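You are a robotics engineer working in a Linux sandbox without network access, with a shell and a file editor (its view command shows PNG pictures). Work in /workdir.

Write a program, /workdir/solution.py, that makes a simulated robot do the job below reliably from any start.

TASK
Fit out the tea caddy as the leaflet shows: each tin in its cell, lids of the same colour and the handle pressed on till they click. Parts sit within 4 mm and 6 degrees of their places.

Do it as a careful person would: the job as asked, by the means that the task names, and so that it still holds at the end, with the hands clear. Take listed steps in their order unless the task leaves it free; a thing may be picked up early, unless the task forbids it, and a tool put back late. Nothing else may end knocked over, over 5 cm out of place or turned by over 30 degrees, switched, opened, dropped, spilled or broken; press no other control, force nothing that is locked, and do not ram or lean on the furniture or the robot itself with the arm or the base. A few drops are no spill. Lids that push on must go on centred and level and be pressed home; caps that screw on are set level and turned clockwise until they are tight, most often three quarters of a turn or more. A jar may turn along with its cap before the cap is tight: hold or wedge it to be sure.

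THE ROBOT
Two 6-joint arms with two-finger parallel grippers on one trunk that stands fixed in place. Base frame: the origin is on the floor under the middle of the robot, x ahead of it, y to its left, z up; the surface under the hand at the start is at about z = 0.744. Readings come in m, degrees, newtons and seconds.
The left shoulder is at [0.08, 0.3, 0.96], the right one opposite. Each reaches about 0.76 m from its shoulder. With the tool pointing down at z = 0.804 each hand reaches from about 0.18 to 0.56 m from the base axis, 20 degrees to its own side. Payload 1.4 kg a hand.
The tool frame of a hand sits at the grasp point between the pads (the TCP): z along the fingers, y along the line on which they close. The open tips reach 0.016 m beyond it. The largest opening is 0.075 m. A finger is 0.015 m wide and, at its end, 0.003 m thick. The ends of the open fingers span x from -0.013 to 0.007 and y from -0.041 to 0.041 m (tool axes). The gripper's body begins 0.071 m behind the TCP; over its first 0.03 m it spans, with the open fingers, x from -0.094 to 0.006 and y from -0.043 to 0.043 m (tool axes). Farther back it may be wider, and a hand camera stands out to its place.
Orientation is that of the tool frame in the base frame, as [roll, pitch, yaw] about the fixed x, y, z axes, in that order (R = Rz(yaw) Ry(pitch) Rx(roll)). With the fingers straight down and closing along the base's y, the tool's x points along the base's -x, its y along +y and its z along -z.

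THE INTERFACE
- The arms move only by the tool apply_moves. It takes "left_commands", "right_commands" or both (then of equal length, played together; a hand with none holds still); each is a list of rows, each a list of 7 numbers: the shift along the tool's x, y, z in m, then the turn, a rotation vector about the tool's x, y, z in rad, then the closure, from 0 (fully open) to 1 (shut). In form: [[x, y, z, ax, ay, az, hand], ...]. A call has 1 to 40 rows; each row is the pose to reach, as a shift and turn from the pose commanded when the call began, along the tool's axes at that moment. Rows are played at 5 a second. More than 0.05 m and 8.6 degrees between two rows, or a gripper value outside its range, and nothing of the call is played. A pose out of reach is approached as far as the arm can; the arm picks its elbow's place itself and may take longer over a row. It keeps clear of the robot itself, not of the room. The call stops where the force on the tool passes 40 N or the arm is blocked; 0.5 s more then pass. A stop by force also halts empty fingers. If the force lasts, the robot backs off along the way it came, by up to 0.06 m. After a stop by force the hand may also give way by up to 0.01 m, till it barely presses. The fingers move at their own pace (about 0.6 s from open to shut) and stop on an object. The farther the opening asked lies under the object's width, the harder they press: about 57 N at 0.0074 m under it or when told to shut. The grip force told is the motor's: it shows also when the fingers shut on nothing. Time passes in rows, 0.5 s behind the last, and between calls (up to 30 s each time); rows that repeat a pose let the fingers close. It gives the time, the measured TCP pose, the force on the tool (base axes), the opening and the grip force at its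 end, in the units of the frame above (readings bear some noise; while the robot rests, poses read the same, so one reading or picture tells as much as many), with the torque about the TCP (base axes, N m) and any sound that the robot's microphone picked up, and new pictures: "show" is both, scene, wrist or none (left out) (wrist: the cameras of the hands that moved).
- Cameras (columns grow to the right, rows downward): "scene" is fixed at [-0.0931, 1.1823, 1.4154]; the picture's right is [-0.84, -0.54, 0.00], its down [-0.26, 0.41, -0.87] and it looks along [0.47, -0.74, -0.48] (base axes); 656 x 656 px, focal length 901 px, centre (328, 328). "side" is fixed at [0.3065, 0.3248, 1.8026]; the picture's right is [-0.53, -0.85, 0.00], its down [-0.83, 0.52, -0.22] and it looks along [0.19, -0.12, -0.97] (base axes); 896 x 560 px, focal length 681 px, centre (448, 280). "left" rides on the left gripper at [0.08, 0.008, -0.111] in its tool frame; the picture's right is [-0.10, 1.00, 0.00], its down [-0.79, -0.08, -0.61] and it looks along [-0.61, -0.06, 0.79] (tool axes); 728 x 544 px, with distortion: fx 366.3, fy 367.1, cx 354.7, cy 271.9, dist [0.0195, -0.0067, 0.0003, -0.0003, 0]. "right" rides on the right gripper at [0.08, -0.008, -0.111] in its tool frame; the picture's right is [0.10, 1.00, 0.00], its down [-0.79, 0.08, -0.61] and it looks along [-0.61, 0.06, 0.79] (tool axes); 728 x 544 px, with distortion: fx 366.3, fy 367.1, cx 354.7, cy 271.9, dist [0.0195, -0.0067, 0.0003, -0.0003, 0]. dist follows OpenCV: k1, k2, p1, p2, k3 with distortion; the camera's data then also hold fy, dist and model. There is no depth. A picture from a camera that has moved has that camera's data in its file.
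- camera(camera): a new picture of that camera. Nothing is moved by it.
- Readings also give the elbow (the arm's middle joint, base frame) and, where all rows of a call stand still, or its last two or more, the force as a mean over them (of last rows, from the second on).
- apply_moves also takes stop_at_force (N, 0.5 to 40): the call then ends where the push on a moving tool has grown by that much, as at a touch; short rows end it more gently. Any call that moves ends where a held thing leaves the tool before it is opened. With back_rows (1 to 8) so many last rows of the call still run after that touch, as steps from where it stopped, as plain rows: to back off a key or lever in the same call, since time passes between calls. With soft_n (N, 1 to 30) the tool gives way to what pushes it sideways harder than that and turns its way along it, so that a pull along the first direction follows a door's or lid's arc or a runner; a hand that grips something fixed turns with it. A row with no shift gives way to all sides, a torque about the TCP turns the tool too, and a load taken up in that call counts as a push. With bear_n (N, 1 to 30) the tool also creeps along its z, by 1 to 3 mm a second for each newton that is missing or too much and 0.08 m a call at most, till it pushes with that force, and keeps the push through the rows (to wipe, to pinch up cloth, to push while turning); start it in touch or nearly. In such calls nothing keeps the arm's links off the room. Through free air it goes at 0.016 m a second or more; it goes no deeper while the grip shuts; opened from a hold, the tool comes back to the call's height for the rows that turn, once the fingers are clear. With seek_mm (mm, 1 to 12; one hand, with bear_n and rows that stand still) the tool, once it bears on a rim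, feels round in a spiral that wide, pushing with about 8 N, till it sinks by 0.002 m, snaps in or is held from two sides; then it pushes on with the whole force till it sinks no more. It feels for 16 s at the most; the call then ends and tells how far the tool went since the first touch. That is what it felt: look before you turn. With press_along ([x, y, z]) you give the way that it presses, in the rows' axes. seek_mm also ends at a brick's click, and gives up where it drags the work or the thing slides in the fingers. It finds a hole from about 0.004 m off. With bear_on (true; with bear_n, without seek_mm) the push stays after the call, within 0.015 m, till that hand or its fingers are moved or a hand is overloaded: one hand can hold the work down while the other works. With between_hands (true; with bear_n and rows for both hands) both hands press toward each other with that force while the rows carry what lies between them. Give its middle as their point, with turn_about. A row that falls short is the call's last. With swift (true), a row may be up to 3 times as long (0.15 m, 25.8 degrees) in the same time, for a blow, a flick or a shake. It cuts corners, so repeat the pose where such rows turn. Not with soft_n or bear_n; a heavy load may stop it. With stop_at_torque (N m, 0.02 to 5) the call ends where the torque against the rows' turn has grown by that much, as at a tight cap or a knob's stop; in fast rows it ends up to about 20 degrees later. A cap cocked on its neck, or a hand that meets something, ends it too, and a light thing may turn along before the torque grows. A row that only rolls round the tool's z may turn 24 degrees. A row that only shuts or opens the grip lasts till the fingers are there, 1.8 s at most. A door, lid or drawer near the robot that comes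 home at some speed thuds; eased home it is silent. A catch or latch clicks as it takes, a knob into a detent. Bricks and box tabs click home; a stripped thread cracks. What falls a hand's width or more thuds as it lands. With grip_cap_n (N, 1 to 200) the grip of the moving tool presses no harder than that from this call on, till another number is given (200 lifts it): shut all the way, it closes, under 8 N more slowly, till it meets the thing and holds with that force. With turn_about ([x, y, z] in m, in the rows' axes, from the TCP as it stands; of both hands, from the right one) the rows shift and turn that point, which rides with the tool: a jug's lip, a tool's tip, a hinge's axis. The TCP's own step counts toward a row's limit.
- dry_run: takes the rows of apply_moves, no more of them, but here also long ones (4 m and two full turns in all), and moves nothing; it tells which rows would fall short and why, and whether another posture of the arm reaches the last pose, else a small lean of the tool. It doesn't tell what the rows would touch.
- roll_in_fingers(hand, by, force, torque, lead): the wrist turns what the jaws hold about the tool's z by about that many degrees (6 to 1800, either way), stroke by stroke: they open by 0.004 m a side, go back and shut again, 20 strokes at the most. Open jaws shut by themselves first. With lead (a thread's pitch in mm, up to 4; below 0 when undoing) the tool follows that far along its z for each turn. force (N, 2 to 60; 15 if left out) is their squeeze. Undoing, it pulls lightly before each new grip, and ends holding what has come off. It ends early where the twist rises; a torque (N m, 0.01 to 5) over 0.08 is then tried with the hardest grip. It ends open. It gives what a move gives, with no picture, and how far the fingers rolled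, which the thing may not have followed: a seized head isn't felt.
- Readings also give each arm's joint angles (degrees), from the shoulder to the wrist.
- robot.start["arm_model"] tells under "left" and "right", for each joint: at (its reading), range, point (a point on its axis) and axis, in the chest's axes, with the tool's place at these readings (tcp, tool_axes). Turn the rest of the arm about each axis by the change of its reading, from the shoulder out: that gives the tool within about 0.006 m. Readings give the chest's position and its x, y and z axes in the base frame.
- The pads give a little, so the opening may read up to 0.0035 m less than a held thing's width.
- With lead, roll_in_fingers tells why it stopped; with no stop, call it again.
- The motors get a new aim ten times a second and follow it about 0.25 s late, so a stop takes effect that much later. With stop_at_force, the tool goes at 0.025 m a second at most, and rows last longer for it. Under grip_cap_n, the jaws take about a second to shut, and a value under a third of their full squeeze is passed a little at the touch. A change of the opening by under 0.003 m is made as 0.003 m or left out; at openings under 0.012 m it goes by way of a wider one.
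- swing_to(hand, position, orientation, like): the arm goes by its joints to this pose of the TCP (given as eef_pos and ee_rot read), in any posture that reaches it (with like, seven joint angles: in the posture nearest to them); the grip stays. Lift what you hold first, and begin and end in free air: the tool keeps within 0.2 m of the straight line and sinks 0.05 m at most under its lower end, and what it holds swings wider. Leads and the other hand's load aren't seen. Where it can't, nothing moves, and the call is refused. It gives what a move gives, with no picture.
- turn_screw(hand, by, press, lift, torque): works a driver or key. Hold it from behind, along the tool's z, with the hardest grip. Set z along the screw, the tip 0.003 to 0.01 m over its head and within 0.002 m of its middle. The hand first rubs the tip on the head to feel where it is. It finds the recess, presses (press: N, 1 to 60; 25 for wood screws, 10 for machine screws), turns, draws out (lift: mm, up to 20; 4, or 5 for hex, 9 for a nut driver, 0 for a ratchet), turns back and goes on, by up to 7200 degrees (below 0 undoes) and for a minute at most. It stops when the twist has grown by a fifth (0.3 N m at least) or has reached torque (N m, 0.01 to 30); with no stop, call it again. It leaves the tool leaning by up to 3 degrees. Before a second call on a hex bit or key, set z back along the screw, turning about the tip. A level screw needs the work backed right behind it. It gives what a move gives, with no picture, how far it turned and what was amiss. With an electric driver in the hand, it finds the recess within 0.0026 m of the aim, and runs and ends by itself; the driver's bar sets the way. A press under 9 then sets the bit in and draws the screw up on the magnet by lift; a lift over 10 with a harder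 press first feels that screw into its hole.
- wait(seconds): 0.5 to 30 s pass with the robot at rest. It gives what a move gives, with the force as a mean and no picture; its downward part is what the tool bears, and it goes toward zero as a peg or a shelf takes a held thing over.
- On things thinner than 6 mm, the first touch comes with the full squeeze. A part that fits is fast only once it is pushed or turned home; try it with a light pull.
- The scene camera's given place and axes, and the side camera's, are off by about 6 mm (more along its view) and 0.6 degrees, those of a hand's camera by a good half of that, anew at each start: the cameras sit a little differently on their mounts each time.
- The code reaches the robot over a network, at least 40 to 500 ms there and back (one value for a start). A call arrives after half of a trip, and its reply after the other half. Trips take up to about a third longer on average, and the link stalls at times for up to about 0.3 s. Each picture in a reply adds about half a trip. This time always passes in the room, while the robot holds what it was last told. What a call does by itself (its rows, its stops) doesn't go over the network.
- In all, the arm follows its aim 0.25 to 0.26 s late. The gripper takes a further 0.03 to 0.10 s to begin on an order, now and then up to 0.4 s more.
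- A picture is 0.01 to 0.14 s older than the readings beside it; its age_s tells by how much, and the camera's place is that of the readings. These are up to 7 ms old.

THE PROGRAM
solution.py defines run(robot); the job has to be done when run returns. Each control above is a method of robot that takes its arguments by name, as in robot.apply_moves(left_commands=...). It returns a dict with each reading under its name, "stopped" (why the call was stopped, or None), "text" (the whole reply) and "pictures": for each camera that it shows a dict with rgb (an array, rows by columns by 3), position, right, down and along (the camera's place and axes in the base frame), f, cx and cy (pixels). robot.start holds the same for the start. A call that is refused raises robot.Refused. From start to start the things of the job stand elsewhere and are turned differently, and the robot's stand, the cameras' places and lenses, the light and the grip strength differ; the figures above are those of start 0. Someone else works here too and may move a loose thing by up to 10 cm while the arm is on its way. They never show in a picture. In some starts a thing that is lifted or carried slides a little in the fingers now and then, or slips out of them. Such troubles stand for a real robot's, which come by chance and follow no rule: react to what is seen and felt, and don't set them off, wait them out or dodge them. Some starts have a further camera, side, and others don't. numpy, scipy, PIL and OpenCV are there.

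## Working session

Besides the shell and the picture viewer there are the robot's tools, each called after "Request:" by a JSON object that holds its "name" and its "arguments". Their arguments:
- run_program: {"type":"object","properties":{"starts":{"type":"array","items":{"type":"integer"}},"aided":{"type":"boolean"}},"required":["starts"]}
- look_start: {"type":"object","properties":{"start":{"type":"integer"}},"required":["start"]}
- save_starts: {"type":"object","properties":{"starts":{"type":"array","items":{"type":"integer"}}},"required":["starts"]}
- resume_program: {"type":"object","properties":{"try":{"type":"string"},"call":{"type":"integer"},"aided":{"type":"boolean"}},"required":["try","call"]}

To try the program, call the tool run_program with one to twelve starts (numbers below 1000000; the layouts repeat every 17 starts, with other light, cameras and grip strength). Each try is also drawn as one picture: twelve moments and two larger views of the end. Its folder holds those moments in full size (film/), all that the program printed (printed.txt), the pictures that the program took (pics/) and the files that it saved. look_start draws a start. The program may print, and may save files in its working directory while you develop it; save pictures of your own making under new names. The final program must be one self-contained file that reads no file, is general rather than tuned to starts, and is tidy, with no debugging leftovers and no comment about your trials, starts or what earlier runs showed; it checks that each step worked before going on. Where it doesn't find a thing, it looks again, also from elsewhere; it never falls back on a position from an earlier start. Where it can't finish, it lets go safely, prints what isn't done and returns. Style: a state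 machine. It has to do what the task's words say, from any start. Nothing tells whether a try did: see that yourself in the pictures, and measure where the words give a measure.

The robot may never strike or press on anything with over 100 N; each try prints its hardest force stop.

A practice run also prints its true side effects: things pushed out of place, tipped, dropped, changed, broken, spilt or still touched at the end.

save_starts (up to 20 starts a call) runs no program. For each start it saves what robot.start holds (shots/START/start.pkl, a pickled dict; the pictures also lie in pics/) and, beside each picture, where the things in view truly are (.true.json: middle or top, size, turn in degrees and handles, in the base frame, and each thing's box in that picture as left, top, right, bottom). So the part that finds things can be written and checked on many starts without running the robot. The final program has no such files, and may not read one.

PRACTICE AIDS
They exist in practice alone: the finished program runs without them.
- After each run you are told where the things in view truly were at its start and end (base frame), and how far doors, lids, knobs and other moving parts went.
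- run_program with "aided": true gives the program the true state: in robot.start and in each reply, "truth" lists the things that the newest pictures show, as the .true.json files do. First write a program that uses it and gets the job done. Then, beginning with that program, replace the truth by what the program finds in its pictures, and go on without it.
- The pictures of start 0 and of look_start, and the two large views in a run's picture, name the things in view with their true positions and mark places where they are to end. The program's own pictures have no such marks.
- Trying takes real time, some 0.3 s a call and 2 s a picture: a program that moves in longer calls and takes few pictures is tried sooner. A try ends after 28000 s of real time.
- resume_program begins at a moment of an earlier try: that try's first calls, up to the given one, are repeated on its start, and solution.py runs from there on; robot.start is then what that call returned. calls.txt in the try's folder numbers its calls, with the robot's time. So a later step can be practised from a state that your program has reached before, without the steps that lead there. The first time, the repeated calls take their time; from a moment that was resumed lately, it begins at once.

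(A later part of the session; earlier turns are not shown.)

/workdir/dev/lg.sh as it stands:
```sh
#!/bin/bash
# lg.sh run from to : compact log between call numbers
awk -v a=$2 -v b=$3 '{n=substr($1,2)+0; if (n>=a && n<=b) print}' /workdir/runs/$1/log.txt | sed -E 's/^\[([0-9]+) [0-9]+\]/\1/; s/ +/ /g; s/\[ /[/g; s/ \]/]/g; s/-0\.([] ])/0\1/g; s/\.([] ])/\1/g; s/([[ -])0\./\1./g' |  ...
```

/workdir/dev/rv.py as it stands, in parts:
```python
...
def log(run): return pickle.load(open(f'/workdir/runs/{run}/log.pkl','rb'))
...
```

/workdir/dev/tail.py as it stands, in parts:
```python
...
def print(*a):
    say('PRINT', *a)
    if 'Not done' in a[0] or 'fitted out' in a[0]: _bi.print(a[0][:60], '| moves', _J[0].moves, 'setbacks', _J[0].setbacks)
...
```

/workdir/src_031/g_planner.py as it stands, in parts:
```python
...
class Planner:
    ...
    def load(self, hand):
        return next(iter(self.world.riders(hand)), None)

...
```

```bash
cd /workdir; cat src/j_job.py
```

```text
# ---------------------------------------------------------------- the job

SURVEY = ((0, 0, 220, 40, 0, -5, 0), (32, 42, 260, 50, -15, 8, 8), (-10, 10, 300, 40, 25, 15, -10),
          (-42, -32, 260, 50, 15, 8, -8))
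SEARCH_PLACES = ((700, 0), (700, 300), (700, -300), (550, 600), (450, 0), (400, 300), (400, -300), (500, -600))
SEARCH_AREA = drum((50, 15), (150, 15))
PECKS = np.array([(0, 0), (0, 0), (0, 1), (0, -1), (1.5, 0.5), (-1.5, -0.5),
                  (1.2, -1.3), (-1.2, 1.3), (0.6, 2), (-0.6, -2)])
HOVER, ENTERED, STRIDE = 4.5, 3.2, 12.0
NUDGES = ((3, 0.6), (6, 1.6))
PRESSES = (6, 13, 19, 25, 31)
WIGGLE = np.array([(1, 0), (0, 1), (-1, 0), (0, -1)] * 2 + [(0, 0)])
NARROW = 8.0
MOST_TRIES, MOST_SETBACKS, MOST_MOVES = 3, 20, 70


class State(Enum):
    """Each state's value names the method of Job that does its work and returns the next state."""
    SURVEY = "survey"
    CHOOSE = "choose"
    SEARCH = "search"
    REACH = "reach"
    GRIP = "grip"
    SLIDE = "slide"
    LIFT = "lift"
    CARRY = "carry"
    ENTER = "enter"
    LOWER = "lower"
    PRESS = "press"
    RELEASE = "release"
    CHECK = "check"
    RECOVER = "recover"
    RETRY = "retry"
    RETRIEVE = "retrieve"
    FINISH = "finish"
    DONE = "done"


class Job:
    def __init__(self, robot):
        self.robot, self.arms = robot, Arms(robot)
        self.world, self.ground = self.arms.world, Ground()
        self.lookout, self.planner = Lookout(self.world), Planner(self.world, self.ground)
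        self.strategy = Strategy(self.planner)
        self.todo, self.given_up = [name for step in STEPS for name in step], []
        self.lenses, self.watching = {}, []
        self.move = self.origin = self.clear_height = self.rack_home = self.front = None
        self.moves = self.setbacks = self.tries = 0

    def run(self):
        state = State.SURVEY
        while state is not State.DONE:
            try:
                state = getattr(self, state.value)()
            except (Setback, self.robot.Refused) as trouble:
                print(f"{state.name}: {trouble}")
                self.setbacks += 1
                state = State.DONE if state is State.FINISH else State.RECOVER
        left = self.given_up + self.todo
        print("Not done: " + ", ".join(left) if left else "The caddy is fitted out.")

    # ---- looking

    def study(self, pictures, wanted=(), mapping=False):
        seen = set()
        for picture in pictures:
            seen.update(self.lookout.study(picture, set(wanted) - seen))
            self.lenses[picture.hand] = picture
            if mapping:
                self.ground.study(self.world, picture)
        for picture, hand in product(pictures, HANDS):
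            seen.update(self.lookout.confirm(picture, self.world.riders(hand))[0])
        self.lookout.sightings.update({name: self.lookout.sightings[name] or 1 for name in seen})
        return seen

    def look(self, *hands, show="wrist", **options):
        return self.study(self.arms.pictures(hands, show), **options)

    def aim_camera(self, hand, points, axis, postures=()):
        """Brings an empty hand to where its camera sees the points, clear of these postures of the other arm."""
        view = self.planner.viewpoint(hand, self.lenses[hand], points, axis, [*postures, self.arms.joints(OTHER[hand])])
        if view is not None:
            self.arms.set_opening(hand, NARROW)
            with suppress(Setback):
                self.travel(hand, view)

    def look_at(self, points, wanted, axis=(0, 0, 1)):
        hand = min((hand for hand in HANDS if not self.planner.load(hand)),
                   key=lambda hand: norm(points.mean(0) - SHOULDER[hand]))
        if not self.planner.load(OTHER[hand]):
            self.rest(OTHER[hand])
        self.aim_camera(hand, points, axis)
        return self.look(hand, OTHER[hand], show="both", wanted=wanted)

    def watch_from_aside(self):
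        """Lets the free hand's camera watch the seat too, for a lean that the holding hand's own can't see."""
        hand, (length, width, _) = self.move.hand, SHAPES[self.move.name].high
        foot = grid(np.linspace(-1.05, 1.05, 9) * length, (-width - 5.5, width + 5.5), (1, 25))
        postures = [self.world.joints_for(hand, self.over_seat(height)) for height in (self.move.handling.lift, 0)]
        self.aim_camera(OTHER[hand], carry(self.seat_pose() @ shift(z=self.move.seat.depth), foot),
                        self.seat_pose()[:3, 1], postures)
        self.watching = [OTHER[hand], hand]

    def missing(self):
        needed = ["caddy", *("rack" if name in RACKED else name for name in self.todo)]
        return [name for name in needed if not self.lookout.sightings[name]]

    def find(self, name):
        """Looks for a thing where it was last, and then all over the table."""
        places = [self.world.pose(name)[:2, 3]] * 3 if name in self.world.bodies else []
        return any(name in self.look_at(carry(self.world.pose("table") @ shift(*place), SEARCH_AREA), [name])
                   for place in (*places, *SEARCH_PLACES * 2))

    def look_before_taking(self):
        """Makes sure that the thing is still there: it shows, or else what it stands in or bears."""
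        name, hand = self.move.name, self.move.hand
        holder = self.world.bodies[name].parent
        signs = {name, holder, *self.world.riders(name)}
        seen = signs & self.look(hand, wanted=signs)
        if not seen:
            self.aim_camera(OTHER[hand], carry(self.world.pose(name), SHAPES[name].spots), (0, 0, 1))
            seen = signs & self.look(OTHER[hand], hand, show="both", wanted=signs)
            self.rest(OTHER[hand])
        if not seen and self.world.match(self.lenses[hand], name).share > 0.3:
            self.lookout.sightings[name if holder == "table" else holder] = 0
            raise Setback(f"the {name} isn't where it was")

    # ---- moving

    def travel(self, hand, goal):
        if np.abs(goal - self.arms.joints(hand)).max() > 2.5 * DEG:
            opening = max(self.arms.opening(hand), (1 - self.arms.closure[hand]) * WIDE_OPEN)
            self.arms.follow({hand: self.planner.route(hand, goal, opening)}, 0.55 if self.planner.load(hand) else 1)

    def rest(self, hand):
        self.travel(hand, REST[hand])

    def withdraw(self):
        """Takes the hand straight up from among the things."""
        if self.clear_height:
            height, self.clear_height = self.clear_height - self.world.pose(self.move.hand)[2, 3], None
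            self.arms.rise(self.move.hand, height)

    def let_go(self):
        self.arms.work_fingers(self.move.hand, max(self.arms.opening(self.move.hand), self.move.handling.parting))
        self.withdraw()

    def over_thing(self, height):
        return shift(z=height) @ self.world.pose(self.move.name) @ self.move.grip

    def over_seat(self, height, offset=(0, 0)):
        """The tool's pose that holds the thing so high over its seat."""
        return shift(z=height) @ self.seat_pose() @ shift(*offset) @ inv(self.world.bodies[self.move.name].pose)

    def seat_pose(self):
        return self.world.pose(self.move.seat.parent) @ self.move.seat.pose

    def misfit(self):
        """Where the ends of the thing's foot are, from their places in the seat."""
        shape = SHAPES[self.move.name]
        ends = np.array([(shape.low[0], 0, 0), (shape.high[0], 0, 0)]) * (not shape.rings)
        return carry(inv(self.seat_pose()) @ self.world.pose(self.move.name), ends) - ends

    def holding(self):
        hand = self.move.hand
        return self.arms.opening(hand) > self.move.handling.width / 3 and self.arms.reply[hand + "_grasp_force"] > 4

    def check_grip(self):
        if not self.holding():
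            raise Setback(f"the {self.move.name} has slipped out")

    def allow_slip(self, distance, angle):
        pads = adjoint(inv(self.world.bodies[self.move.name].pose) @ shift(*PAD_POINT))
        slip = spread(distance, 0.08 * distance, distance, 0.15 * distance, angle, 0.12 * distance)
        self.world.loosen(self.move.name, pads @ slip @ pads.T)

    def hangs_lower(self, amount):
        """An early touch tells that the thing hangs lower in the fingers than it seemed."""
        body = self.world.bodies[self.move.name]
        body.pose = body.pose @ shift(z=-min(amount, 4))
        self.allow_slip(2, 2.5)

    def allow_nudge(self, name, amount):
        """Contact may have moved this thing and whatever it stands in."""
        while name != "table":
            body = self.world.bodies[name]
            self.world.loosen(name, level(body.pose, amount ** 2 * spread(1, 1, yaw=0.4)))
            name = body.parent

    def assume_in(self, seat):
        doubt = spread(0.6 * seat.play, 0.6 * seat.play) + SEATED
        self.world.put(self.move.name, seat.parent, seat.pose, level(seat.pose, doubt))
        self.allow_nudge(seat.parent, 1)

    def hover(self, offset):
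        """Steers the thing by sight to just over the mouth of its seat."""
        seat = self.move.seat
        for _ in range(4):
            if not self.arms.settle(self.move.hand, self.over_seat(seat.depth, offset), seat.play / 2, HOVER):
                return
            self.check_grip()
            self.allow_slip(0.3, 0.4)
            self.look(*self.watching)

    def sound(self):
        """After a touch, the heights of the thing's ends over its seat."""
        self.check_grip()
        self.allow_slip(0.3, 2.5)
        self.allow_nudge(self.move.seat.parent, 0.7)
        self.look(*self.watching)
        return self.misfit()[:, 2]

    def bear(self, force, wiggle):
        foot = self.world.bodies[self.move.name].pose[:3, 3]
        forces = np.c_[wiggle * WIGGLE, np.full(len(WIGGLE), -force)]
        self.arms.push(self.move.hand, foot, *forces, drive=BRACED_WRIST if wiggle else 1)

    def give_up(self, name):
        """Leaves out a part and all that needs it."""
        self.given_up += [part for part in self.todo
                          if name in (part, self.strategy.seats[part].parent, "caddy", "rack", *DIVIDERS)] or [name]
        self.todo = [part for part in self.todo if part not in self.given_up]
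        return State.FINISH if name == "caddy" else State.CHOOSE

    # ---- the states

    def survey(self):
        taken = self.robot.start["pictures"]
        self.study([Picture(name, taken[name]) for name in (*FIXED_CAMERAS, *HANDS) if name in taken], mapping=True)
        for hand in HANDS:
            self.arms.set_opening(hand, NARROW)
        for left_bearing, right_bearing, *posture in SURVEY:
            self.arms.follow({hand: between(self.arms.joints(hand), stand_by(hand, bearing, *posture))
                              for hand, bearing in zip(HANDS, (left_bearing, right_bearing))})
            self.look(*HANDS, mapping=True)
        self.ground.finish(self.world)
        return State.CHOOSE

    def choose(self):
        self.moves += 1
        if self.moves > MOST_MOVES or self.setbacks > MOST_SETBACKS:
            return State.FINISH
        votes = self.lookout.label_votes
        if not self.front and TINS[0] in self.todo[:1] and abs(votes) > 0.8:
            self.front = np.sign(votes)
            self.strategy.seats = leaflet(self.front)
        if self.missing() or not self.front and TINS[0] in self.todo[:1]:
            return State.SEARCH
        if not self.todo:
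            self.move = self.rack_home is not None and self.strategy.restoring("rack", self.rack_home)
            return State.REACH if self.move else State.FINISH
        self.move = self.strategy.next_move(self.todo)
        return State.REACH if self.move else self.give_up(self.todo[0])

    def search(self):
        if self.missing():
            name = self.missing()[0]
            return State.CHOOSE if self.find(name) else self.give_up(name)
        caddy, votes = self.world.pose("caddy"), self.lookout.label_votes
        for side in SIDES:
            self.look_at(carry(caddy, LABEL * (1, side, 1)), ["caddy"], caddy[:3, 1])
        if abs(self.lookout.label_votes) <= abs(votes):
            raise Setback("the caddy's label can't be seen")
        return State.CHOOSE

    def reach(self):
        hand, handling = self.move.hand, self.move.handling
        self.rest(OTHER[hand])
        self.arms.regain(hand)
        self.arms.set_opening(hand, handling.opening)
        for _ in range(3):
            planned = self.over_thing(handling.lift)
            self.travel(hand, self.world.joints_for(hand, planned))
            self.look_before_taking()
            if alike(planned, self.over_thing(handling.lift), 8, 4):
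                return State.GRIP
            cost = self.planner.pose_costs(hand, self.over_thing(0)[None], handling.opening, handling.lift)
            if not (alike(planned, self.over_thing(handling.lift), 30, 10) and np.isfinite(cost[0])):
                break
        self.planner.failures[hand].append(shift(z=-handling.lift) @ planned)
        return State.CHOOSE

    def grip(self):
        name, hand, handling = self.move.name, self.move.hand, self.move.handling
        self.clear_height = self.over_thing(handling.lift)[2, 3]
        self.arms.settle(hand, self.over_thing(0.6 * handling.lift), 2)
        if not handling.width:
            self.arms.go(hand, self.over_thing(-0.4 * handling.press))
            return State.SLIDE
        self.arms.go(hand, self.over_thing(0), 0.2)
        self.arms.settle(hand, self.over_thing(0), 1.5)
        self.arms.work_fingers(hand, handling.squeeze)
        if not self.holding() or self.arms.opening(hand) > handling.width + 3:
            raise Setback(f"the fingers missed the {name}")
        return State.SLIDE if handling.slides else State.LIFT

    def slide(self):
        name, hand, world = self.move.name, self.move.hand, self.world
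        if name == "rack" and self.rack_home is None:
            self.rack_home = world.bodies[name].pose
        start = world.pose(name)
        grip, motion = inv(start) @ world.pose(hand), to_vector(inv(start) @ self.seat_pose())
        force = 2 * unit(rotate(start, motion[:3])) - (0, 0, self.move.handling.press)
        try:
            self.arms.push(hand, FINGER_END[0], force * (0, 0, 1))
            for share in (*np.linspace(0, 1, 2 + int(norm(motion[:3]) / 20))[1:], 1):
                tool = start @ to_pose(share * motion) @ grip
                self.arms.go(hand, tool, 0.2, effort=(FINGER_END[0], force))
                lag = (carry(tool, FINGER_END) - carry(world.pose(hand), FINGER_END))[0]
                force += 0.1 * lag * (1, 1, 0)
                if norm(force[:2]) > 12:
                    raise Setback(f"the {name} doesn't slide")
        finally:
            moved = inv(world.pose("table")) @ world.pose(hand) @ inv(grip)
            world.put(name, "table", shift(*moved[:2, 3]) @ turn("z", heading(moved)), spread(8, 8, yaw=4))
        return State.RELEASE

    def lift(self):
        name, hand, body = self.move.name, self.move.hand, self.world.bodies[self.move.name]
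        self.origin, self.tries = Seat(body.parent, body.pose), 0
        if body.parent == "rack":
            self.origin = Seat("rack", upright(body.pose), RACK_TOP - RACK_FLOOR, 0.8)
        held = inv(self.world.pose(hand)) @ self.world.pose(name)
        centred = shift(held[0, 3], 0, held[2, 3]) @ turn("y", np.arctan2(held[0, 2], held[2, 2]))
        self.allow_nudge(body.parent, 2)
        self.world.put(name, hand, centred, spread())
        self.allow_slip(2, 2.5)
        self.withdraw()
        self.check_grip()
        return State.CARRY

    def carry(self):
        name, hand, seat, lift = self.move.name, self.move.hand, self.move.seat, self.move.handling.lift
        planned = self.over_seat(lift)
        self.rest(OTHER[hand])
        self.travel(hand, self.world.joints_for(hand, planned))
        self.check_grip()
        self.watching = [hand]
        if seat.depth and (name in RACKED or self.move.handling is RIGHTING or self.tries):
            self.watch_from_aside()
        seen = self.look(*self.watching, wanted=["caddy"] * (seat.parent != "table"))
        if seat.parent != "table" and not {"caddy", seat.parent} & seen:
            self.find("caddy")
        if alike(planned, self.over_seat(lift), 15, 8):
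            return State.ENTER
        move = self.strategy.redirected(self.move, [seat])
        if not move:
            self.tries = MOST_TRIES
            raise Setback(f"the hand can't bring the {name} to its seat")
        self.move = move
        return State.CARRY

    def enter(self):
        hand, seat = self.move.hand, self.move.seat
        self.arms.clicks, self.clear_height = 0, self.over_seat(self.move.handling.lift)[2, 3]
        if not seat.depth:
            self.arms.settle(hand, self.over_seat(0), seat.play / 2.5, HOVER)
            self.arms.dip(hand, 2 * HOVER)
            return State.RELEASE
        self.arms.settle(hand, self.over_seat(seat.depth + 10), 3)
        drift = np.zeros(2)
        for peck in PECKS if OTHER[hand] in self.watching else PECKS[:4]:
            self.hover((peck + drift) * seat.play)
            self.arms.dip(hand, self.misfit()[:, 2].mean() - seat.depth + 7)
            heights = self.sound()
            for force, sunk in NUDGES:
                if sunk < seat.depth - heights.max() < ENTERED:
                    self.bear(force, 1.5)
                    heights = self.sound()
            if heights.max() < seat.depth - ENTERED or self.arms.clicks:
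                return State.LOWER
            if heights.min() < seat.depth - ENTERED:
                drift[0] = drift[0] / 2 + 0.7 * np.sign(heights[0] - heights[1])
            if heights.min() > seat.depth + 2 * seat.play:
                self.hangs_lower(heights.min() - seat.depth)
            self.arms.rise(hand, seat.depth + HOVER - min(heights.min(), seat.depth))
        raise Setback(f"the {self.move.name} doesn't go in")

    def lower(self):
        hand, seat = self.move.hand, self.move.seat
        height, force, home = self.misfit()[:, 2].max(), 0, 7 if seat.clicks else 2 + 2 * seat.play
        while height > home and not self.arms.clicks:
            if force:
                self.bear(force, 2)
            else:
                self.arms.go(hand, self.over_seat(max(height - STRIDE, -4)), 0.12)
            heights = self.sound()
            force = 0 if heights.max() < max(height - 3, home) else 2 + 1.5 * force
            height = heights.max()
            if force > (20 if np.ptp(heights) < 5 else 3):
                raise Setback(f"the {self.move.name} is stuck")
        return State.PRESS

    def press(self):
        if not self.move.seat.clicks:
            self.bear(4, 0.7)
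            return State.RELEASE
        for force in PRESSES:
            self.bear(force, 0)
            if self.arms.clicks:
                return State.RELEASE
        raise Setback(f"the {self.move.name} doesn't click")

    def release(self):
        self.arms.relax(self.move.hand)
        if self.planner.load(self.move.hand):
            self.check_grip()
            self.assume_in(self.move.seat)
        self.let_go()
        return State.CHECK

    def check(self):
        name, hand = self.move.name, self.move.hand
        if name not in self.look(hand, OTHER[hand], wanted=[name]) and not self.find(name):
            return self.give_up(name)
        if self.move.seat.parent not in ("table", "rack"):
            self.todo.remove(name)
        return State.CHOOSE

    def recover(self):
        if self.setbacks > MOST_SETBACKS + 2 * MOST_TRIES:
            return State.FINISH
        if not self.move:
            return State.CHOOSE
        if self.planner.load(self.move.hand):
            return State.RETRY if self.holding() else State.RETRIEVE
        self.planner.failures[self.move.hand].append(self.over_thing(0))
        self.let_go()
        return State.CHOOSE

    def retry(self):
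        """Tries the seat again; after some tries, the thing is put down to be taken anew."""
        name, seats = self.move.name, [self.move.seat]
        self.planner.failures[self.move.hand].append(self.over_seat(0))
        self.tries += 1
        self.allow_slip(4, 3)
        self.withdraw()
        if self.tries >= MOST_TRIES:
            seats = [spot for spot, _ in self.strategy.spots(name)] if SHAPES[name].rings else [self.origin]
        self.move = self.strategy.redirected(self.move, seats) or self.move
        return State.CARRY

    def retrieve(self):
        """Looks for a thing that has slipped out, beginning where it has most likely come down."""
        name, seat = self.move.name, self.move.seat
        seated = seat.depth and not seat.clicks and norm(self.misfit()[:, :2], axis=1).max() < 2 * seat.play
        below = Seat("table", shift(*self.world.pose(name)[:2, 3]))
        self.assume_in(seat if seated else self.origin if name in RACKED else below)
        self.lookout.sightings[name] = 0
        self.let_go()
        return State.CHECK if seated else State.CHOOSE if self.find(name) else self.give_up(name)

    def finish(self):
        for hand in HANDS:
            if self.planner.load(hand):
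                room = hand_clearance(self.world, hand, *self.world.stance[hand], load=self.move.name)[0]
                self.clear_height = self.world.pose(hand)[2, 3] + self.move.handling.lift
                self.arms.dip(hand, max(room, 1))
                self.world.attach(self.move.name, "table")
                self.let_go()
        for hand in HANDS:
            self.rest(hand)
        self.look(*HANDS, show="both")
        return State.DONE


def run(robot):
    Job(robot).run()
```

```bash
cd /workdir; cat src/h_strategy.py
```

```text
# ---------------------------------------------------------------- choosing the next move

@dataclass
class Handling:
    """How a kind of thing is taken. The fingers close along the y of each of its sites, unless they only press."""
    width: float
    opening: float
    parting: float
    tilts: range
    offsets: tuple
    heights: tuple
    spins: int
    lift: float
    sites: tuple = (np.eye(4),)
    rolls: tuple = (0,)
    dodge: tuple = (0, 0)
    squeeze: float = 0.0
    slides: bool = False
    press: float = 0.0

    @cached_property
    def choices(self):
        return grid(range(len(self.sites)), self.tilts, self.offsets, self.heights, self.rolls).T

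    @cached_property
    def turns(self):
        return turn("z", np.arange(self.spins) * 2 * np.pi / self.spins)

    @cached_property
    def grips(self):
        """The tool's poses on the thing, by turn and choice."""
        site, tilt, offset, height, roll = self.choices
        tools = slanted(tilt * DEG) @ turn("z", roll * DEG) @ shift(*-PAD_POINT)
        ends = np.vstack([FINGER_END + (0, side * (self.opening / 2 + 3), 0) for side in SIDES])
        tools = shift(offset, 0, height - carry(tools, ends)[..., 2].min(1)) @ tools
        return self.turns[:, None] @ np.array(self.sites)[site.astype(int)] @ tools

    @cached_property
    def takes(self):
        """The grips as they are made: in the rack, the hand shifts and leans away from what stands behind."""
        return shift(y=-self.dodge[0]) @ turn("x", self.dodge[1] * DEG) @ self.grips

    @cached_property
    def costs(self):
        _, tilt, offset, height, _ = self.choices
        return (tilt / 40) ** 2 + np.abs(offset) / 28 + (height - min(self.heights)) / 15


ACROSS = turn("z", 90 * DEG)
WALLS = tuple(turn("z", k * 90 * DEG) @ shift(y=middle) for k, middle in enumerate((60.7, 95.7) * 2))
HANDLING = {
    DIVIDERS[0]: Handling(5, 24, 13, range(-30, 51, 5), (-60, -48, -12, 0, 12, 48, 60), (22,), 2, 52, dodge=(3.5, 6)),
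    **dict.fromkeys(DIVIDERS[1:], Handling(5, 22, 13, range(-30, 51, 5), (-34, -27, -20, 20, 27, 34), (23,), 2, 52,
                                           dodge=(0, 3))),
    **dict.fromkeys(TINS, Handling(50, 72, 55, range(-16, 69, 6), (0,), (46, 52), 36, 54, squeeze=46)),
    **dict.fromkeys(LIDS, Handling(51, 72, 56, range(-16, 55, 5), (0,), (3,), 36, 28)),
    "handle": Handling(18, 40, 36, range(-30, 51, 5), (-30, -15, 0, 15, 30), (GRIP_HEIGHT - 12,), 2, 34, dodge=(-2, 3)),
    "caddy": Handling(19, 40, 26, range(-20, 61, 10), (-30, 0, 30), (24,), 1, 35, WALLS, slides=True),
    "rack": Handling(0, 70, 70, range(-5, 56, 5), (0,), (RACK_TOP + 2,), 1, 35, (shift(y=-62) @ ACROSS,),
                     slides=True, press=10)}
HOOKING = Handling(0, 70, 70, range(10, 61, 5), (-4, 0, 4, 8), (30, 33), 1, 35, (shift(y=-66) @ ACROSS,), slides=True)
RIGHTING = replace(HANDLING[TINS[0]], opening=68, tilts=range(-150, 151, 10), heights=(30, 40))
NIPPING = replace(HANDLING[TINS[0]], tilts=range(50, 73, 2), offsets=(-8, -4, 0), heights=(49, 52, 55),
                  lift=24, squeeze=43)
DRAGGING = Handling(0, 14, 14, range(58, 79, 5), (-15, -10, -5, 0), (LID_HEIGHT + 2,), 36, 25, rolls=(-90, 90),
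                    slides=True, press=4)


@dataclass
class Seat:
    """A thing's place on its parent: how deep it goes in, with how much play, and whether it clicks."""
    parent: str
    pose: np.ndarray
    depth: float = 0.0
    play: float = 5.0
    clicks: bool = False


@dataclass
class Move:
    """The grip is the tool's pose on the thing as it is taken, the hold its pose over the seat."""
    name: str
    hand: str
    handling: Handling
    grip: np.ndarray
    hold: np.ndarray
    seat: Seat
    cost: float


LID_SEAT, HANDLE_SEAT = 61.5, 23.5
STEPS = (*zip(DIVIDERS), TINS[:3], TINS[3:], LIDS, ("handle",))
PARKING_COST, SLIDING_COST, AWKWARD_COST = 3.0, 3.0, 9.0
NO_POINTS = np.zeros((0, 3))


def leaflet(front):
    """Each part's seat; front is 1 if the caddy's label faces its -y, else -1."""
    return {DIVIDERS[0]: Seat("caddy", shift(z=FLOOR), RIM - FLOOR, 0.6),
            **{name: Seat("caddy", shift(side * PITCH / 2, 0, FLOOR) @ ACROSS, RIM - FLOOR, 0.6)
               for name, side in zip(DIVIDERS[1:], SIDES)},
            **{tin: Seat("caddy", shift(*front * cell, FLOOR), RIM - FLOOR, 2.0)
               for tin, cell in zip(TINS, CELLS.values())},
            **{lid: Seat(tin, shift(z=LID_SEAT), TIN_HEIGHT - LID_SEAT, 1.4, True) for lid, tin in zip(LIDS, TINS)},
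            "handle": Seat("caddy", shift(z=HANDLE_SEAT), RIM - HANDLE_SEAT, 0.7, True)}


def stretch(hand, points):
    """A cost for working far from the shoulder or very near it."""
    distance = norm(points[..., :2] - SHOULDER[hand][:2], axis=-1)
    return (np.maximum(distance - 470, 0) / 130) ** 3 + (np.maximum(300 - distance, 0) / 40) ** 2


def outline(name):
    shape = SHAPES[name]
    return Shape.sample(wires(box(*zip(shape.low[:2], shape.high[:2]), 0)))[:, :3]


def feet(name, poses):
    """Points near the table along the middle of a thing in these poses."""
    length, width = SHAPES[name].high[:2]
    return carry(poses, grid(np.linspace(-1, 1, 5) * (length - width), [0], [5]))


def footprint_gap(name, poses, points):
    """How far the points are, seen from above, from a box-shaped thing in each of these poses."""
    shape, local = SHAPES[name], carry(inv(poses), points)
    return norm(np.maximum(np.maximum(shape.low - local, local - shape.high), 0)[..., :2], axis=-1)


class Strategy:
    """Picks the next move. Where a part is out of reach, it or the rack or the caddy is first brought nearer."""

    def __init__(self, planner):
        self.planner, self.world, self.ground = planner, planner.world, planner.ground
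        self.seats, self.todo = leaflet(1), []
        self.goals, self.begun, self.arranged = {}, [], False
        self.visited = {name: [] for name in SHAPES}

    def handling(self, name):
        if name in TINS and lean(self.world.pose(name)) > 45 * DEG:
            return RIGHTING
        if name in RACKED and name in self.loose():
            return replace(HANDLING[name], dodge=(0, 0))
        return HOOKING if name == "rack" and DIVIDERS[-1] in self.world.riders(name) else HANDLING[name]

    def loose(self):
        return [name for name in self.world.riders("table") if name in self.seats]

    def in_caddy(self, name):
        seat = self.seats[name]
        return seat.pose if seat.parent == "caddy" else self.in_caddy(seat.parent) @ seat.pose

    def next_move(self, todo):
        self.todo = todo
        move = None if self.arranged else self.rearranging()
        self.arranged = not move
        move = move or self.fitting() or self.rearranging(urgency=10)
        if move:
            self.visited[move.name].append(self.world.pose(move.name))
            self.begun = [] if move.seat.depth else self.begun
        return move

    def fitting(self):
        """The move for a part of the leaflet's next step, far seats first, or one that prepares it."""
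        step = [name for name in next(step for step in STEPS if self.todo[0] in step) if name in self.todo]
        step.sort(key=lambda name: -(self.world.pose("caddy") @ self.in_caddy(name))[0, 3])
        for name in step:
            move = self.best_move(name, [(self.seats[name], 0)])
            if move:
                awkward = [name] if move.cost > AWKWARD_COST and name in self.loose() else []
                return next(filter(None, map(self.fetching, awkward + self.walled_in(move))), move)
        for name in step:
            move = (self.handling(name) is not RIGHTING and self.unblocking(name, [(self.seats[name], 0)])
                    or name in self.loose() and self.fetching(name))
            if move:
                return move
        return None

    def best_move(self, name, seats, handling=None, ignoring=()):
        """The cheapest way to take a thing to one of the seats, each of which comes with a cost."""
        world, pose_costs, handling, moves = self.world, self.planner.pose_costs, handling or self.handling(name), []
        start, fitted = world.pose(name), {"caddy", *self.seats} - {*self.todo, *self.loose()}
        ignoring = {*ignoring, *fitted} if "caddy" in ignoring else set(ignoring)
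        dodged = set(world.riders("rack")) - {name} if name in world.riders("rack") else set()
        for hand in HANDS:
            taking = pose_costs(hand, start @ handling.takes, handling.opening, handling.lift, dodged | ignoring)
            usable = np.isfinite(taking).any(0)
            taking = (taking + handling.costs)[:, usable]
            takes, grips = handling.takes[:, usable], handling.grips[:, usable]
            for seat, extra in seats:
                if taking.min(initial=np.inf) + extra >= min([move.cost for move in moves], default=np.inf):
                    break
                goal = world.pose(seat.parent) @ seat.pose
                gone = {name, *world.riders(name), *(ignoring - fitted if seat.depth else ignoring)}
                giving = pose_costs(hand, goal @ grips, handling.parting, handling.lift, gone)
                if seat.depth:
                    giving += unsteadiness(world.joints_for(hand, goal @ grips), seat.play)
                if handling.slides:
                    halfway = part_way(start, goal, 0.5) @ grips
                    costs = taking + np.maximum(giving, pose_costs(hand, halfway, handling.parting, 0, gone))
                else:
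                    costs = taking + giving.min(0)
                spin, choice = np.unravel_index(costs.argmin(), costs.shape)
                if np.isfinite(costs.min()):
                    turned = seat.pose @ handling.turns[0 if handling.slides else giving[:, choice].argmin()]
                    moves.append(Move(name, hand, handling, takes[spin, choice], grips[spin * handling.slides, choice],
                                      replace(seat, pose=turned), costs.min() + extra))
        return min(moves, key=lambda move: move.cost, default=None)

    def redirected(self, move, seats):
        """The move to the first of the seats that the hand can bring its load to as it holds it."""
        handling, grip = move.handling, inv(self.world.bodies[move.name].pose)
        for seat in seats:
            costs = self.planner.pose_costs(move.hand, self.world.pose(seat.parent) @ seat.pose @ handling.turns @ grip,
                                            handling.parting, handling.lift, (move.name,))
            if np.isfinite(costs.min()):
                return replace(move, seat=replace(seat, pose=seat.pose @ handling.turns[costs.argmin()]))
        return None

    def unblocking(self, name, seats, handling=None):
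        """A move that clears away something which keeps the hand from taking a thing to one of the seats."""
        world = self.world
        others = [other for other in self.loose() if other != name]
        if name in self.loose() and not self.goals:
            others += ["rack", *world.riders("rack"), "caddy"]
        move = self.best_move(name, seats, handling, others)
        if move is None:
            return None
        for other in others[::-1]:
            rest = [each for each in others if each != other]
            easier = self.swept(move, other)[0] > 3 and move or self.best_move(name, seats, handling, rest)
            move, others = (easier, rest) if easier else (move, others)
        for other in others:
            points = self.swept(move, other)[1]
            aside = self.best_move(other, self.spots(other, keep_off=points)) if other in (*TINS, *LIDS, "handle") \
                else self.rearranging(points)
            if aside:
                return aside
        return None

    def swept(self, move, other):
        """How near the arm comes to another thing where a move is low, and the points that it passes there."""
        world, shares = self.world, np.linspace(0, 1, 5 if move.handling.slides else 2)[:, None]
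        start, goal = world.pose(move.name) @ move.grip, world.pose(move.seat.parent) @ move.seat.pose @ move.hold
        joints = np.array(self.planner.descent(move.hand, part_way(start, goal, shares), move.handling.lift))
        gaps, points = hand_clearance(world, move.hand, joints, move.handling.opening, set(SHAPES) - {other})
        return gaps.min(), points[0].reshape(-1, 3)

    def moving(self, name, seats, handling=None):
        return self.best_move(name, seats, handling) or self.unblocking(name, seats, handling)

    def walled_in(self, move):
        """The far things that no hand could get at any more after this move."""
        trial = self.world.copy()
        trial.put(move.name, move.seat.parent, move.seat.pose, spread())

        def within_reach(world, name):
            movable = {*self.loose(), "rack", *world.riders("rack")} - {name, move.name}
            return any(np.isfinite(Planner(world, self.ground).pose_costs(
                hand, world.pose(name) @ handling.grips, handling.opening, handling.lift, movable)).any()
                for handling, hand in product((HANDLING[name], NIPPING if name in TINS else DRAGGING), HANDS))

        return [name for name in self.loose() if name != move.name
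                and min(stretch(hand, self.world.pose(name)[:3, 3]) for hand in HANDS) > 1
                and not within_reach(trial, name) and within_reach(self.world, name)]

    def righting(self, name):
        """A move that stands a toppled tin up, or else lays it down where it can be taken more nearly end-on."""
        spots = self.spots(name, count=40)
        beds = [(Seat("table", spot.pose @ turn("z", yaw * DEG) @ shift(-15) @ TOPPLED), cost)
                for (spot, cost), yaw in product(spots, range(0, 360, 45))]
        poses = self.world.pose("table") @ np.reshape([bed.pose for bed, _ in beds], (-1, 1, 1, 4, 4))
        at_present, onward = (np.min([self.planner.pose_costs(hand, tools, RIGHTING.opening, RIGHTING.lift, [name])
                                      + RIGHTING.costs for hand in HANDS], (0, -2, -1))
                              for tools in (self.world.pose(name) @ RIGHTING.grips, poses @ RIGHTING.grips[::18]))
        beds = [(bed, cost + 2 * more) for (bed, cost), more in zip(beds, onward) if more < at_present - 0.5]
        return self.moving(name, spots + sorted(beds, key=lambda bed: bed[1]))

    def fetching(self, name):
        """A move that brings a thing nearer."""
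        if self.handling(name) is RIGHTING:
            return self.righting(name)
        spots = self.spots(name, nearer=True)
        move = self.moving(name, spots)
        if name in RACKED or move and move.cost < AWKWARD_COST:
            return move
        if name in LIDS:
            return self.moving(name, self.spots(name, nearer=True, dragged=True), DRAGGING) or move
        return self.moving(name, spots, NIPPING) or move

    def spots(self, name, nearer=False, dragged=False, keep_off=NO_POINTS, count=20):
        """Free places on the table for a tin, a lid or the handle, the best first; none where it has been twice."""
        world, here, table = self.world, self.world.pose(name), self.world.pose("table")
        poses = table @ shift(*self.ground.cells.T) @ turn("z", heading(here))
        poses = poses[self.ground.room(feet(name, poses)).min(1) > 34]
        places, points = np.vstack([here[:3, 3], poses[:, :3, 3]]), feet(name, poses)
        if dragged:
            points += np.linspace(0, 0.8, 5)[:, None] * (feet(name, here) - points)
        cell = (self.goals.get("caddy", world.pose("caddy")) @ self.in_caddy(name))[:3, 3]
        at_present, *onward = np.min([stretch(hand, places) + stretch(hand, cell) for hand in HANDS], 0)
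        gaps = world.clearance(points, [other for other in world.riders("table") if other != name], 80).ravel()
        for thing, goal in self.goals.items():
            gaps = np.minimum(gaps, self.sweep_gap(thing, goal, points.reshape(-1, 3)) - 8)
        low = keep_off[keep_off[:, 2] < table[2, 3] + SHAPES[name].high[2] + 15]
        gaps = np.minimum(gaps, KDTree(low[:, :2]).query(points[..., :2])[0].ravel() - 10)
        gaps, ways = gaps.reshape(-1, 5).min(1), norm(places[1:] - places[0], axis=1)
        costs = onward + ways / 300 + 3 * np.exp((38 - gaps) / 8)
        costs[(gaps < 38) | (nearer & (onward > at_present - 0.2)) | (dragged & (ways > 130))] = np.inf
        costs[sum(alike(former, poses, 35, 180) for former in self.visited[name]) > 1] = np.inf
        spots = []
        while len(spots) < count and np.isfinite(costs.min(initial=np.inf)):
            best = poses[costs.argmin()]
            spots.append((Seat("table", inv(table) @ best, play=SHAPES[name].high[1] / 6), costs.min()))
            costs[norm(places[1:] - best[:3, 3], axis=1) < 35] = np.inf
        return spots

    def sweep_gap(self, name, goals, points):
        return np.min([footprint_gap(name, part_way(self.world.pose(name), goals, share), points)
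                       for share in (0.25, 0.5, 0.75, 1)], 0)

    def in_the_way(self, name, goals, other):
        """Whether a slide to each goal would come too near a loose thing."""
        points = feet(other, self.world.pose(other))
        margin = np.minimum(footprint_gap(name, self.world.pose(name), points) - 2, 33)
        return (self.sweep_gap(name, goals, points) < margin).any(-1)

    def rearranging(self, keep_off=NO_POINTS, urgency=1):
        """The next move towards the arrangement that was begun, or else towards the best that can be."""
        candidates = chain(self.begun, islice(self.arrangements(keep_off, urgency), 8))
        move = next(filter(None, map(self.towards, candidates)), None)
        self.begun, self.goals = [self.goals] if move and move.name not in self.goals else [], {}
        return move

    def towards(self, goals):
        """The first slide to these goals, or a move that clears its way."""
        seats = {name: [(Seat("table", inv(self.world.pose("table")) @ goal), 0)] for name, goal in goals.items()}
        slides = [self.best_move(name, seats[name], ignoring={*self.loose(), *goals} - {name}) for name in goals]
        if not all(slides):
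            return None
        self.goals, name = goals, slides[0].name
        clearing = [other for other in self.loose() if self.in_the_way(name, goals[name], other)]
        if not clearing:
            return self.moving(name, seats[name])
        passed = self.swept(slides[0], name)[1]
        return next(filter(None, (self.moving(each, self.spots(each, keep_off=passed)) for each in clearing)), None)

    def restoring(self, name, home):
        """The slide that takes a thing back to where it stood, unless it is still near there."""
        way = (self.world.bodies[name].pose - home)[:3, 3]
        seats = [(Seat("table", shift(*short * unit(way)) @ home), short / 10) for short in range(0, 31, 10)]
        return self.best_move(name, seats) if norm(way) > 40 else None

    def reach_costs(self, name, poses, holder=None):
        """For each pose of a thing, the postures' cost for each hand and grip that its holder leaves room for."""
        handling, costs, cramped = self.handling(name), [], False
        grips, opening = (handling.takes, handling.opening) if holder == "rack" else (handling.grips, handling.parting)
        if holder:
            points, margins = finger_probes(opening)
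            points = carry((self.world.bodies[name].pose if holder == "rack" else self.in_caddy(name)) @ grips, points)
            cramped = (np.minimum(SHAPES[holder].distance(points), points[..., 2]) < margins + 0.5).any(-1)
        for hand in HANDS:
            low, high = (self.world.joints_for(hand, shift(z=z) @ poses[:, None, None] @ grips)
                         for z in (0, handling.lift))
            cost = np.where(cramped, np.inf, np.maximum(posture_cost(low), posture_cost(high)))
            if holder == "caddy":
                cost += unsteadiness(low, self.seats[name].play)
            costs.append(cost.min(1) + handling.costs / 2)
        return np.hstack(costs)

    def slides(self, name, poses):
        """Of these poses, the present one and those to which a thing can be slid, with their costs."""
        start = self.world.pose(name)
        rims = carry(poses, outline(name))
        costs = SLIDING_COST + norm(rims - carry(start, outline(name)), axis=-1).mean(1) / 100
        costs += 0.3 * (self.ground.room(rims) == 0).sum(1)
        useful = (costs < 12) & ~alike(poses, start, 10, 5)
        poses, costs = poses[useful], costs[useful]
        costs += (self.reach_costs(name, poses) + self.reach_costs(name, start[None])).min(1)
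        return np.vstack([start[None], poses[np.isfinite(costs)]]), np.r_[0, costs[np.isfinite(costs)]]

    def arrangements(self, keep_off, urgency):
        """Places for the caddy and the rack that are off the low points and save work in all, the best first.

        The work for the next part counts as many times as the urgency says.
        """
        caddy, rack = self.world.pose("caddy"), self.world.pose("rack")
        x, y, yaw = grid(range(-220, 41, 20), range(-160, 161, 20), (-24, -12, 0, 12, 24)).T
        caddies, rack_rim = shift(x, y) @ caddy @ turn("z", yaw * DEG), carry(rack, outline("rack"))
        margin = min(footprint_gap("caddy", caddy, rack_rim).min() - 1, 12)
        caddies, caddy_costs = self.slides("caddy", caddies[self.sweep_gap("caddy", caddies, rack_rim).min(1) > margin])
        racks, rack_costs = self.slides("rack", rack @ shift(y=-np.arange(20, 300, 10)))
        low = keep_off[keep_off[:, 2] < caddy[2, 3] + RIM + 4]
        caddy_costs[(footprint_gap("caddy", caddies, low) < 10).any(1)] = np.inf
        rack_costs[(footprint_gap("rack", racks, low) < 10).any(1)] = np.inf
        gaps = footprint_gap("caddy", caddies[:, None], carry(racks, outline("rack"))).min(-1)
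        costs = np.where(np.minimum.accumulate(gaps, 1) > margin, caddy_costs[:, None] + rack_costs, np.inf)
        for name in self.todo:
            seats, weight = caddies @ self.in_caddy(name), urgency if name == self.todo[0] else 1
            if name in self.world.riders("rack"):
                taking = self.reach_costs(name, racks @ self.world.bodies[name].pose, "rack")
                costs += weight * np.minimum((self.reach_costs(name, seats, "caddy")[:, None] + taking).min(-1), 40)
            elif name in self.loose():
                giving = np.array([stretch(hand, seats[:, None, :3, 3]) for hand in HANDS])
                taking = np.array([stretch(hand, self.world.pose(name)[None, None, :3, 3]) for hand in HANDS])
                parked = giving.min(0) + PARKING_COST
                blocked = self.in_the_way("caddy", caddies, name)[:, None] | self.in_the_way("rack", racks, name)
                costs += weight * np.where(blocked, parked, np.minimum((giving + taking).min(0) - taking.min(), parked))
        while costs.min() < costs[0, 0]:
            best = np.unravel_index(costs.argmin(), costs.shape)
            yield {name: poses[k] for name, poses, k in zip(("caddy", "rack"), (caddies, racks), best) if k}
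            if best[0]:
                costs[1:][norm(caddies[1:, :3, 3] - caddies[best[0], :3, 3], axis=1) < 30] = np.inf
            else:
                costs[0, best[1]:] = np.inf
```

```bash
cd /workdir; dev/lg.sh 031_start99 27 100 140; echo ......; dev/lg.sh 031_start99 490 520 140
```

```text
27 look rl ca blL 9 [.9 -1 0] lean [0 0]
27 == MOVE blue tin left -> table cost 3.6 tilt 32 from [600 204] to [470 -130]
27 REACH
31 look l ca blT 5 
31 GRIP
33 settle 2 2 [.2 -1.3 2.1 0 0 .2]
34 go [.3 -1.3 .4 0 0 .2] 
34 settle 0 1.50 [.3 -1.3 .4 0 0 .2]
35 fingers 46 49.00 30.20
35 LIFT
36 go [6.2 .5 8.6 0 -.8 0] 
36 CARRY
38 look l ra blT 5 [-2.3 -2.8 51.2] lean [.5 0]
38 ENTER
47 settle 9 1.65 [-6.6 1.6 -12.6 0 .9 0]
48 dip [8.5 -1.5 11.6] lean [-1.8 -.1]
48 RELEASE
49 push [0 0 0] felt [-.1, -2.5, 2.8] [8.9 -1.5 12.7] lean [-1.9 -.1]
50 fingers 55 55.00 .00
51 REPLY None ['heard: thud']
51 go [1.6 .6 5.9 0 -.2 0] [0 0 0] lean [0 0]
51 CHECK
52 look lr ra 9 [0 0 0] lean [0 0]
55 look rls ca ra 17 [0 0 0] lean [0 0]
57 look rls ca ra 16 [0 0 0] lean [0 0]
59 look rls ca ra 16 [0 0 0] lean [0 0]
62 look lrs ca ra 16 [0 0 0] lean [0 0]
64 look lrs ca ra 16 [0 0 0] lean [0 0]
67 look rls ca ra 14 [0 0 0] lean [0 0]
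70 look lrs ca ra 16 [0 0 0] lean [0 0]
72 look lrs ca ra 16 [0 0 0] lean [0 0]
74 look lrs ca ra 16 [0 0 0] lean [0 0]
77 look rls ca ra 16 [0 0 0] lean [0 0]
79 look rls ca ra 15 [0 0 0] lean [0 0]
82 look lrs ca ra 17 [0 0 0] lean [0 0]
84 look lrs ca ra 16 [0 0 0] lean [0 0]
87 look rls ca ra 16 [0 0 0] lean [0 0]
90 look lrs ca ra 16 [0 0 0] lean [0 0]
92 look lrs ca ra 16 [0 0 0] lean [0 0]
94 look lrs ca ra 16 [0 0 0] lean [0 0]
97 look rls ca ra 15 [0 0 0] lean [0 0]
99 look rls ca ra 15 [0 0 0] lean [0 0]
99 == MOVE purple tin left -> table cost 2.2 tilt 32 from [528 82] to [400 -170]
99 REACH
......
490 look r ca puL puT 11 [.1 .4 1.7] lean [-.3 -.4]
490 LOWER
490 PRESS
491 push [0 0 -6] felt [1.0, .8, 10.3] [1 .8 .2] lean [-.6 -.5]
492 REPLY None ['heard: snap']
492 push [0 0 -13] felt [1.4, .2, 16.3] [1.3 .5 -2.5] lean [-.7 -.5]
492 RELEASE
493 push [0 0 0] felt [.4, -.2, .5] [.2 -.8 0] lean [-.3 -.2]
494 fingers 56 56.40 .00
495 go [-1 -.1 -2.6 0 .2 0] [0 0 0] lean [0 0]
495 CHECK
496 look rl ca puL puT 10 [.2 -.1 .1] lean [0 .1]
496 == MOVE blue tin right -> table cost .8 tilt 2 from [470 -130] to [380 -10]
496 REACH
499 look r ca ra 5 
501 look lrs ca ra 13 
502 PRINT REACH: the blue tin isn't where it was
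502 RECOVER
503 fingers 72.50 72.50 .10
503 == MOVE blue tin right -> table cost .8 tilt 2 from [470 -130] to [380 -10]
503 REACH
506 look r ca ra 7 
508 look lrs ca ra 17 
509 PRINT REACH: the blue tin isn't where it was
509 RECOVER
510 fingers 72.50 72.50 .10
510 == MOVE blue tin right -> table cost .8 tilt 2 from [470 -130] to [380 -10]
510 REACH
513 look r ca ra 6 
515 look lrs ca ra 11 
516 PRINT REACH: the blue tin isn't where it was
516 RECOVER
517 fingers 72.50 72.50 .00
517 == MOVE blue tin right -> table cost .8 tilt 2 from [470 -130] to [380 -10]
517 REACH
520 look r ca ra 5 
```

```bash
cd /workdir; pkill -f jit.py; export OMP_NUM_THREADS=1; cat dev/rv.py | head -40; ls runs/031_start99/pics | head -40; python - <<'E'
import pickle,numpy as np
np.set_printoptions(precision=1,suppress=True,linewidth=200)
L=pickle.load(open('runs/031_start99/log.pkl','rb'))
for e in L[36:53]:
    r=e['r']; print(e['n'],e['f'],np.array(r['left_eef_pos'])*1000,r['left_ee_rot'],r['left_contact_force'],r['left_joint angles'],r['left_width'], (e['cmd']['left'][:3,3] if 'cmd' in e else ''))
E
```

```text
"""rv.py run:call:cam ...  overlay after re-studying the picture from the saved state (suffix :0 = before, :n = no overlay)"""
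import sys; sys.path.insert(0,'/workdir/dev')
from lib import *
import functools
@functools.lru_cache(None)
def log(run): return pickle.load(open(f'/workdir/runs/{run}/log.pkl','rb'))
def rebuild(s):
    w=World(s['stance']);sh={n:b.shape for n,b in w.bodies.items()}
    w.bodies={n:Body(p,T.copy(),SHAPES.get(n) or sh.get(n)) for n,(p,T) in s['bodies'].items()}
    w.spans=dict(s['spans']);w.values=deepcopy(s['values']);w.covariance=s['cov'].astype(float).copy();w.slack=deepcopy(s['slack'])
    for h in HANDS: k=w.spans[h+' sag'].start; w.covariance[k,k]=w.covariance[k,k] or SAG_DOUBT[0]**2
    L=Lookout(World(s['stance']));L.world=w;L.sightings={n:int(n in w.bodies) for n in SHAPES};return w,L
def picture(run,n,c):
    d=dict(log(run)[n]['r']['pictures'][c]);k=sum(c in e['r']['pictures'] for e in log(run)[:n]);d['rgb']=cv2.imread(sorted(glob.glob(f'/workdir/runs/{run}/pics/*_{c}.png'),key=lambda f:int(f.split('/')[-1].split('_')[0]))[k])[:,:,::-1];return Picture(c,d)
CAM={'l':'left','r':'right','s':'scene','t':'side'}
def full(run): a,b=run.split('_');return '%03d_start%s'%(int(a),b.replace('start',''))
if __name__=='__main__':
    ims=[]
    for a in sys.argv[1:]:
        run,n,c,*o=a.split(':');run=full(run);n=next(e['n'] for e in log(run)[int(n):] if 'world' in e and CAM[c] in e['r']['pictures']);p=picture(run,n,CAM[c]);w,L=rebuild(log(run)[n]['world'])
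        out=[]
        for k in SHAPES:
            if k in w.bodies:
                m=w.match(p,k)
                if m.score and (not SHAPES[k].rings or w.bodies[k].parent!='table' or m.score<.6): out.append('%s %.2f/%.2f/%.0f/%.1f'%(''.join(x[:2] for x in k.split()),m.score,m.share,m.surprise,L.paint(p,k,m,1)))
        print(a,'; '.join(out).replace('0.','.'))
        if not o: L.study(p)
        im=overlay(w,p,['x'] if o==['n'] else None)
        if p.hand: im=im[::-1,::-1].copy()
        cv2.putText(im,a,(5,20),0,.6,(0,0,255),2);ims.append(im)
    cv2.imwrite('/workdir/v/a.png',mont(ims,2 if len(ims)>1 else 1,728,544) if len(ims)<5 else mont(ims,3,546,408))
000_left.json
000_left.png
000_right.json
000_right.png
000_scene.json
000_scene.png
000_side.json
000_side.png
003_left.json
003_left.png
003_right.json
003_right.png
005_left.json
005_left.png
005_right.json
005_right.png
008_left.json
008_left.png
008_right.json
008_right.png
010_left.json
010_left.png
010_right.json
010_right.png
017_right.json
017_right.png
028_right.json
028_right.png
037_left.json
037_left.png
037_right.json
037_right.png
043_left.json
043_left.png
053_left.json
053_left.png
072_left.json
072_left.png
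072_right.json
072_right.pngTraceback (most recent call last):
  File "<stdin>", line 5, in <module>
IndexError: too many indices for array: array is 1-dimensional, but 2 were indexed
```

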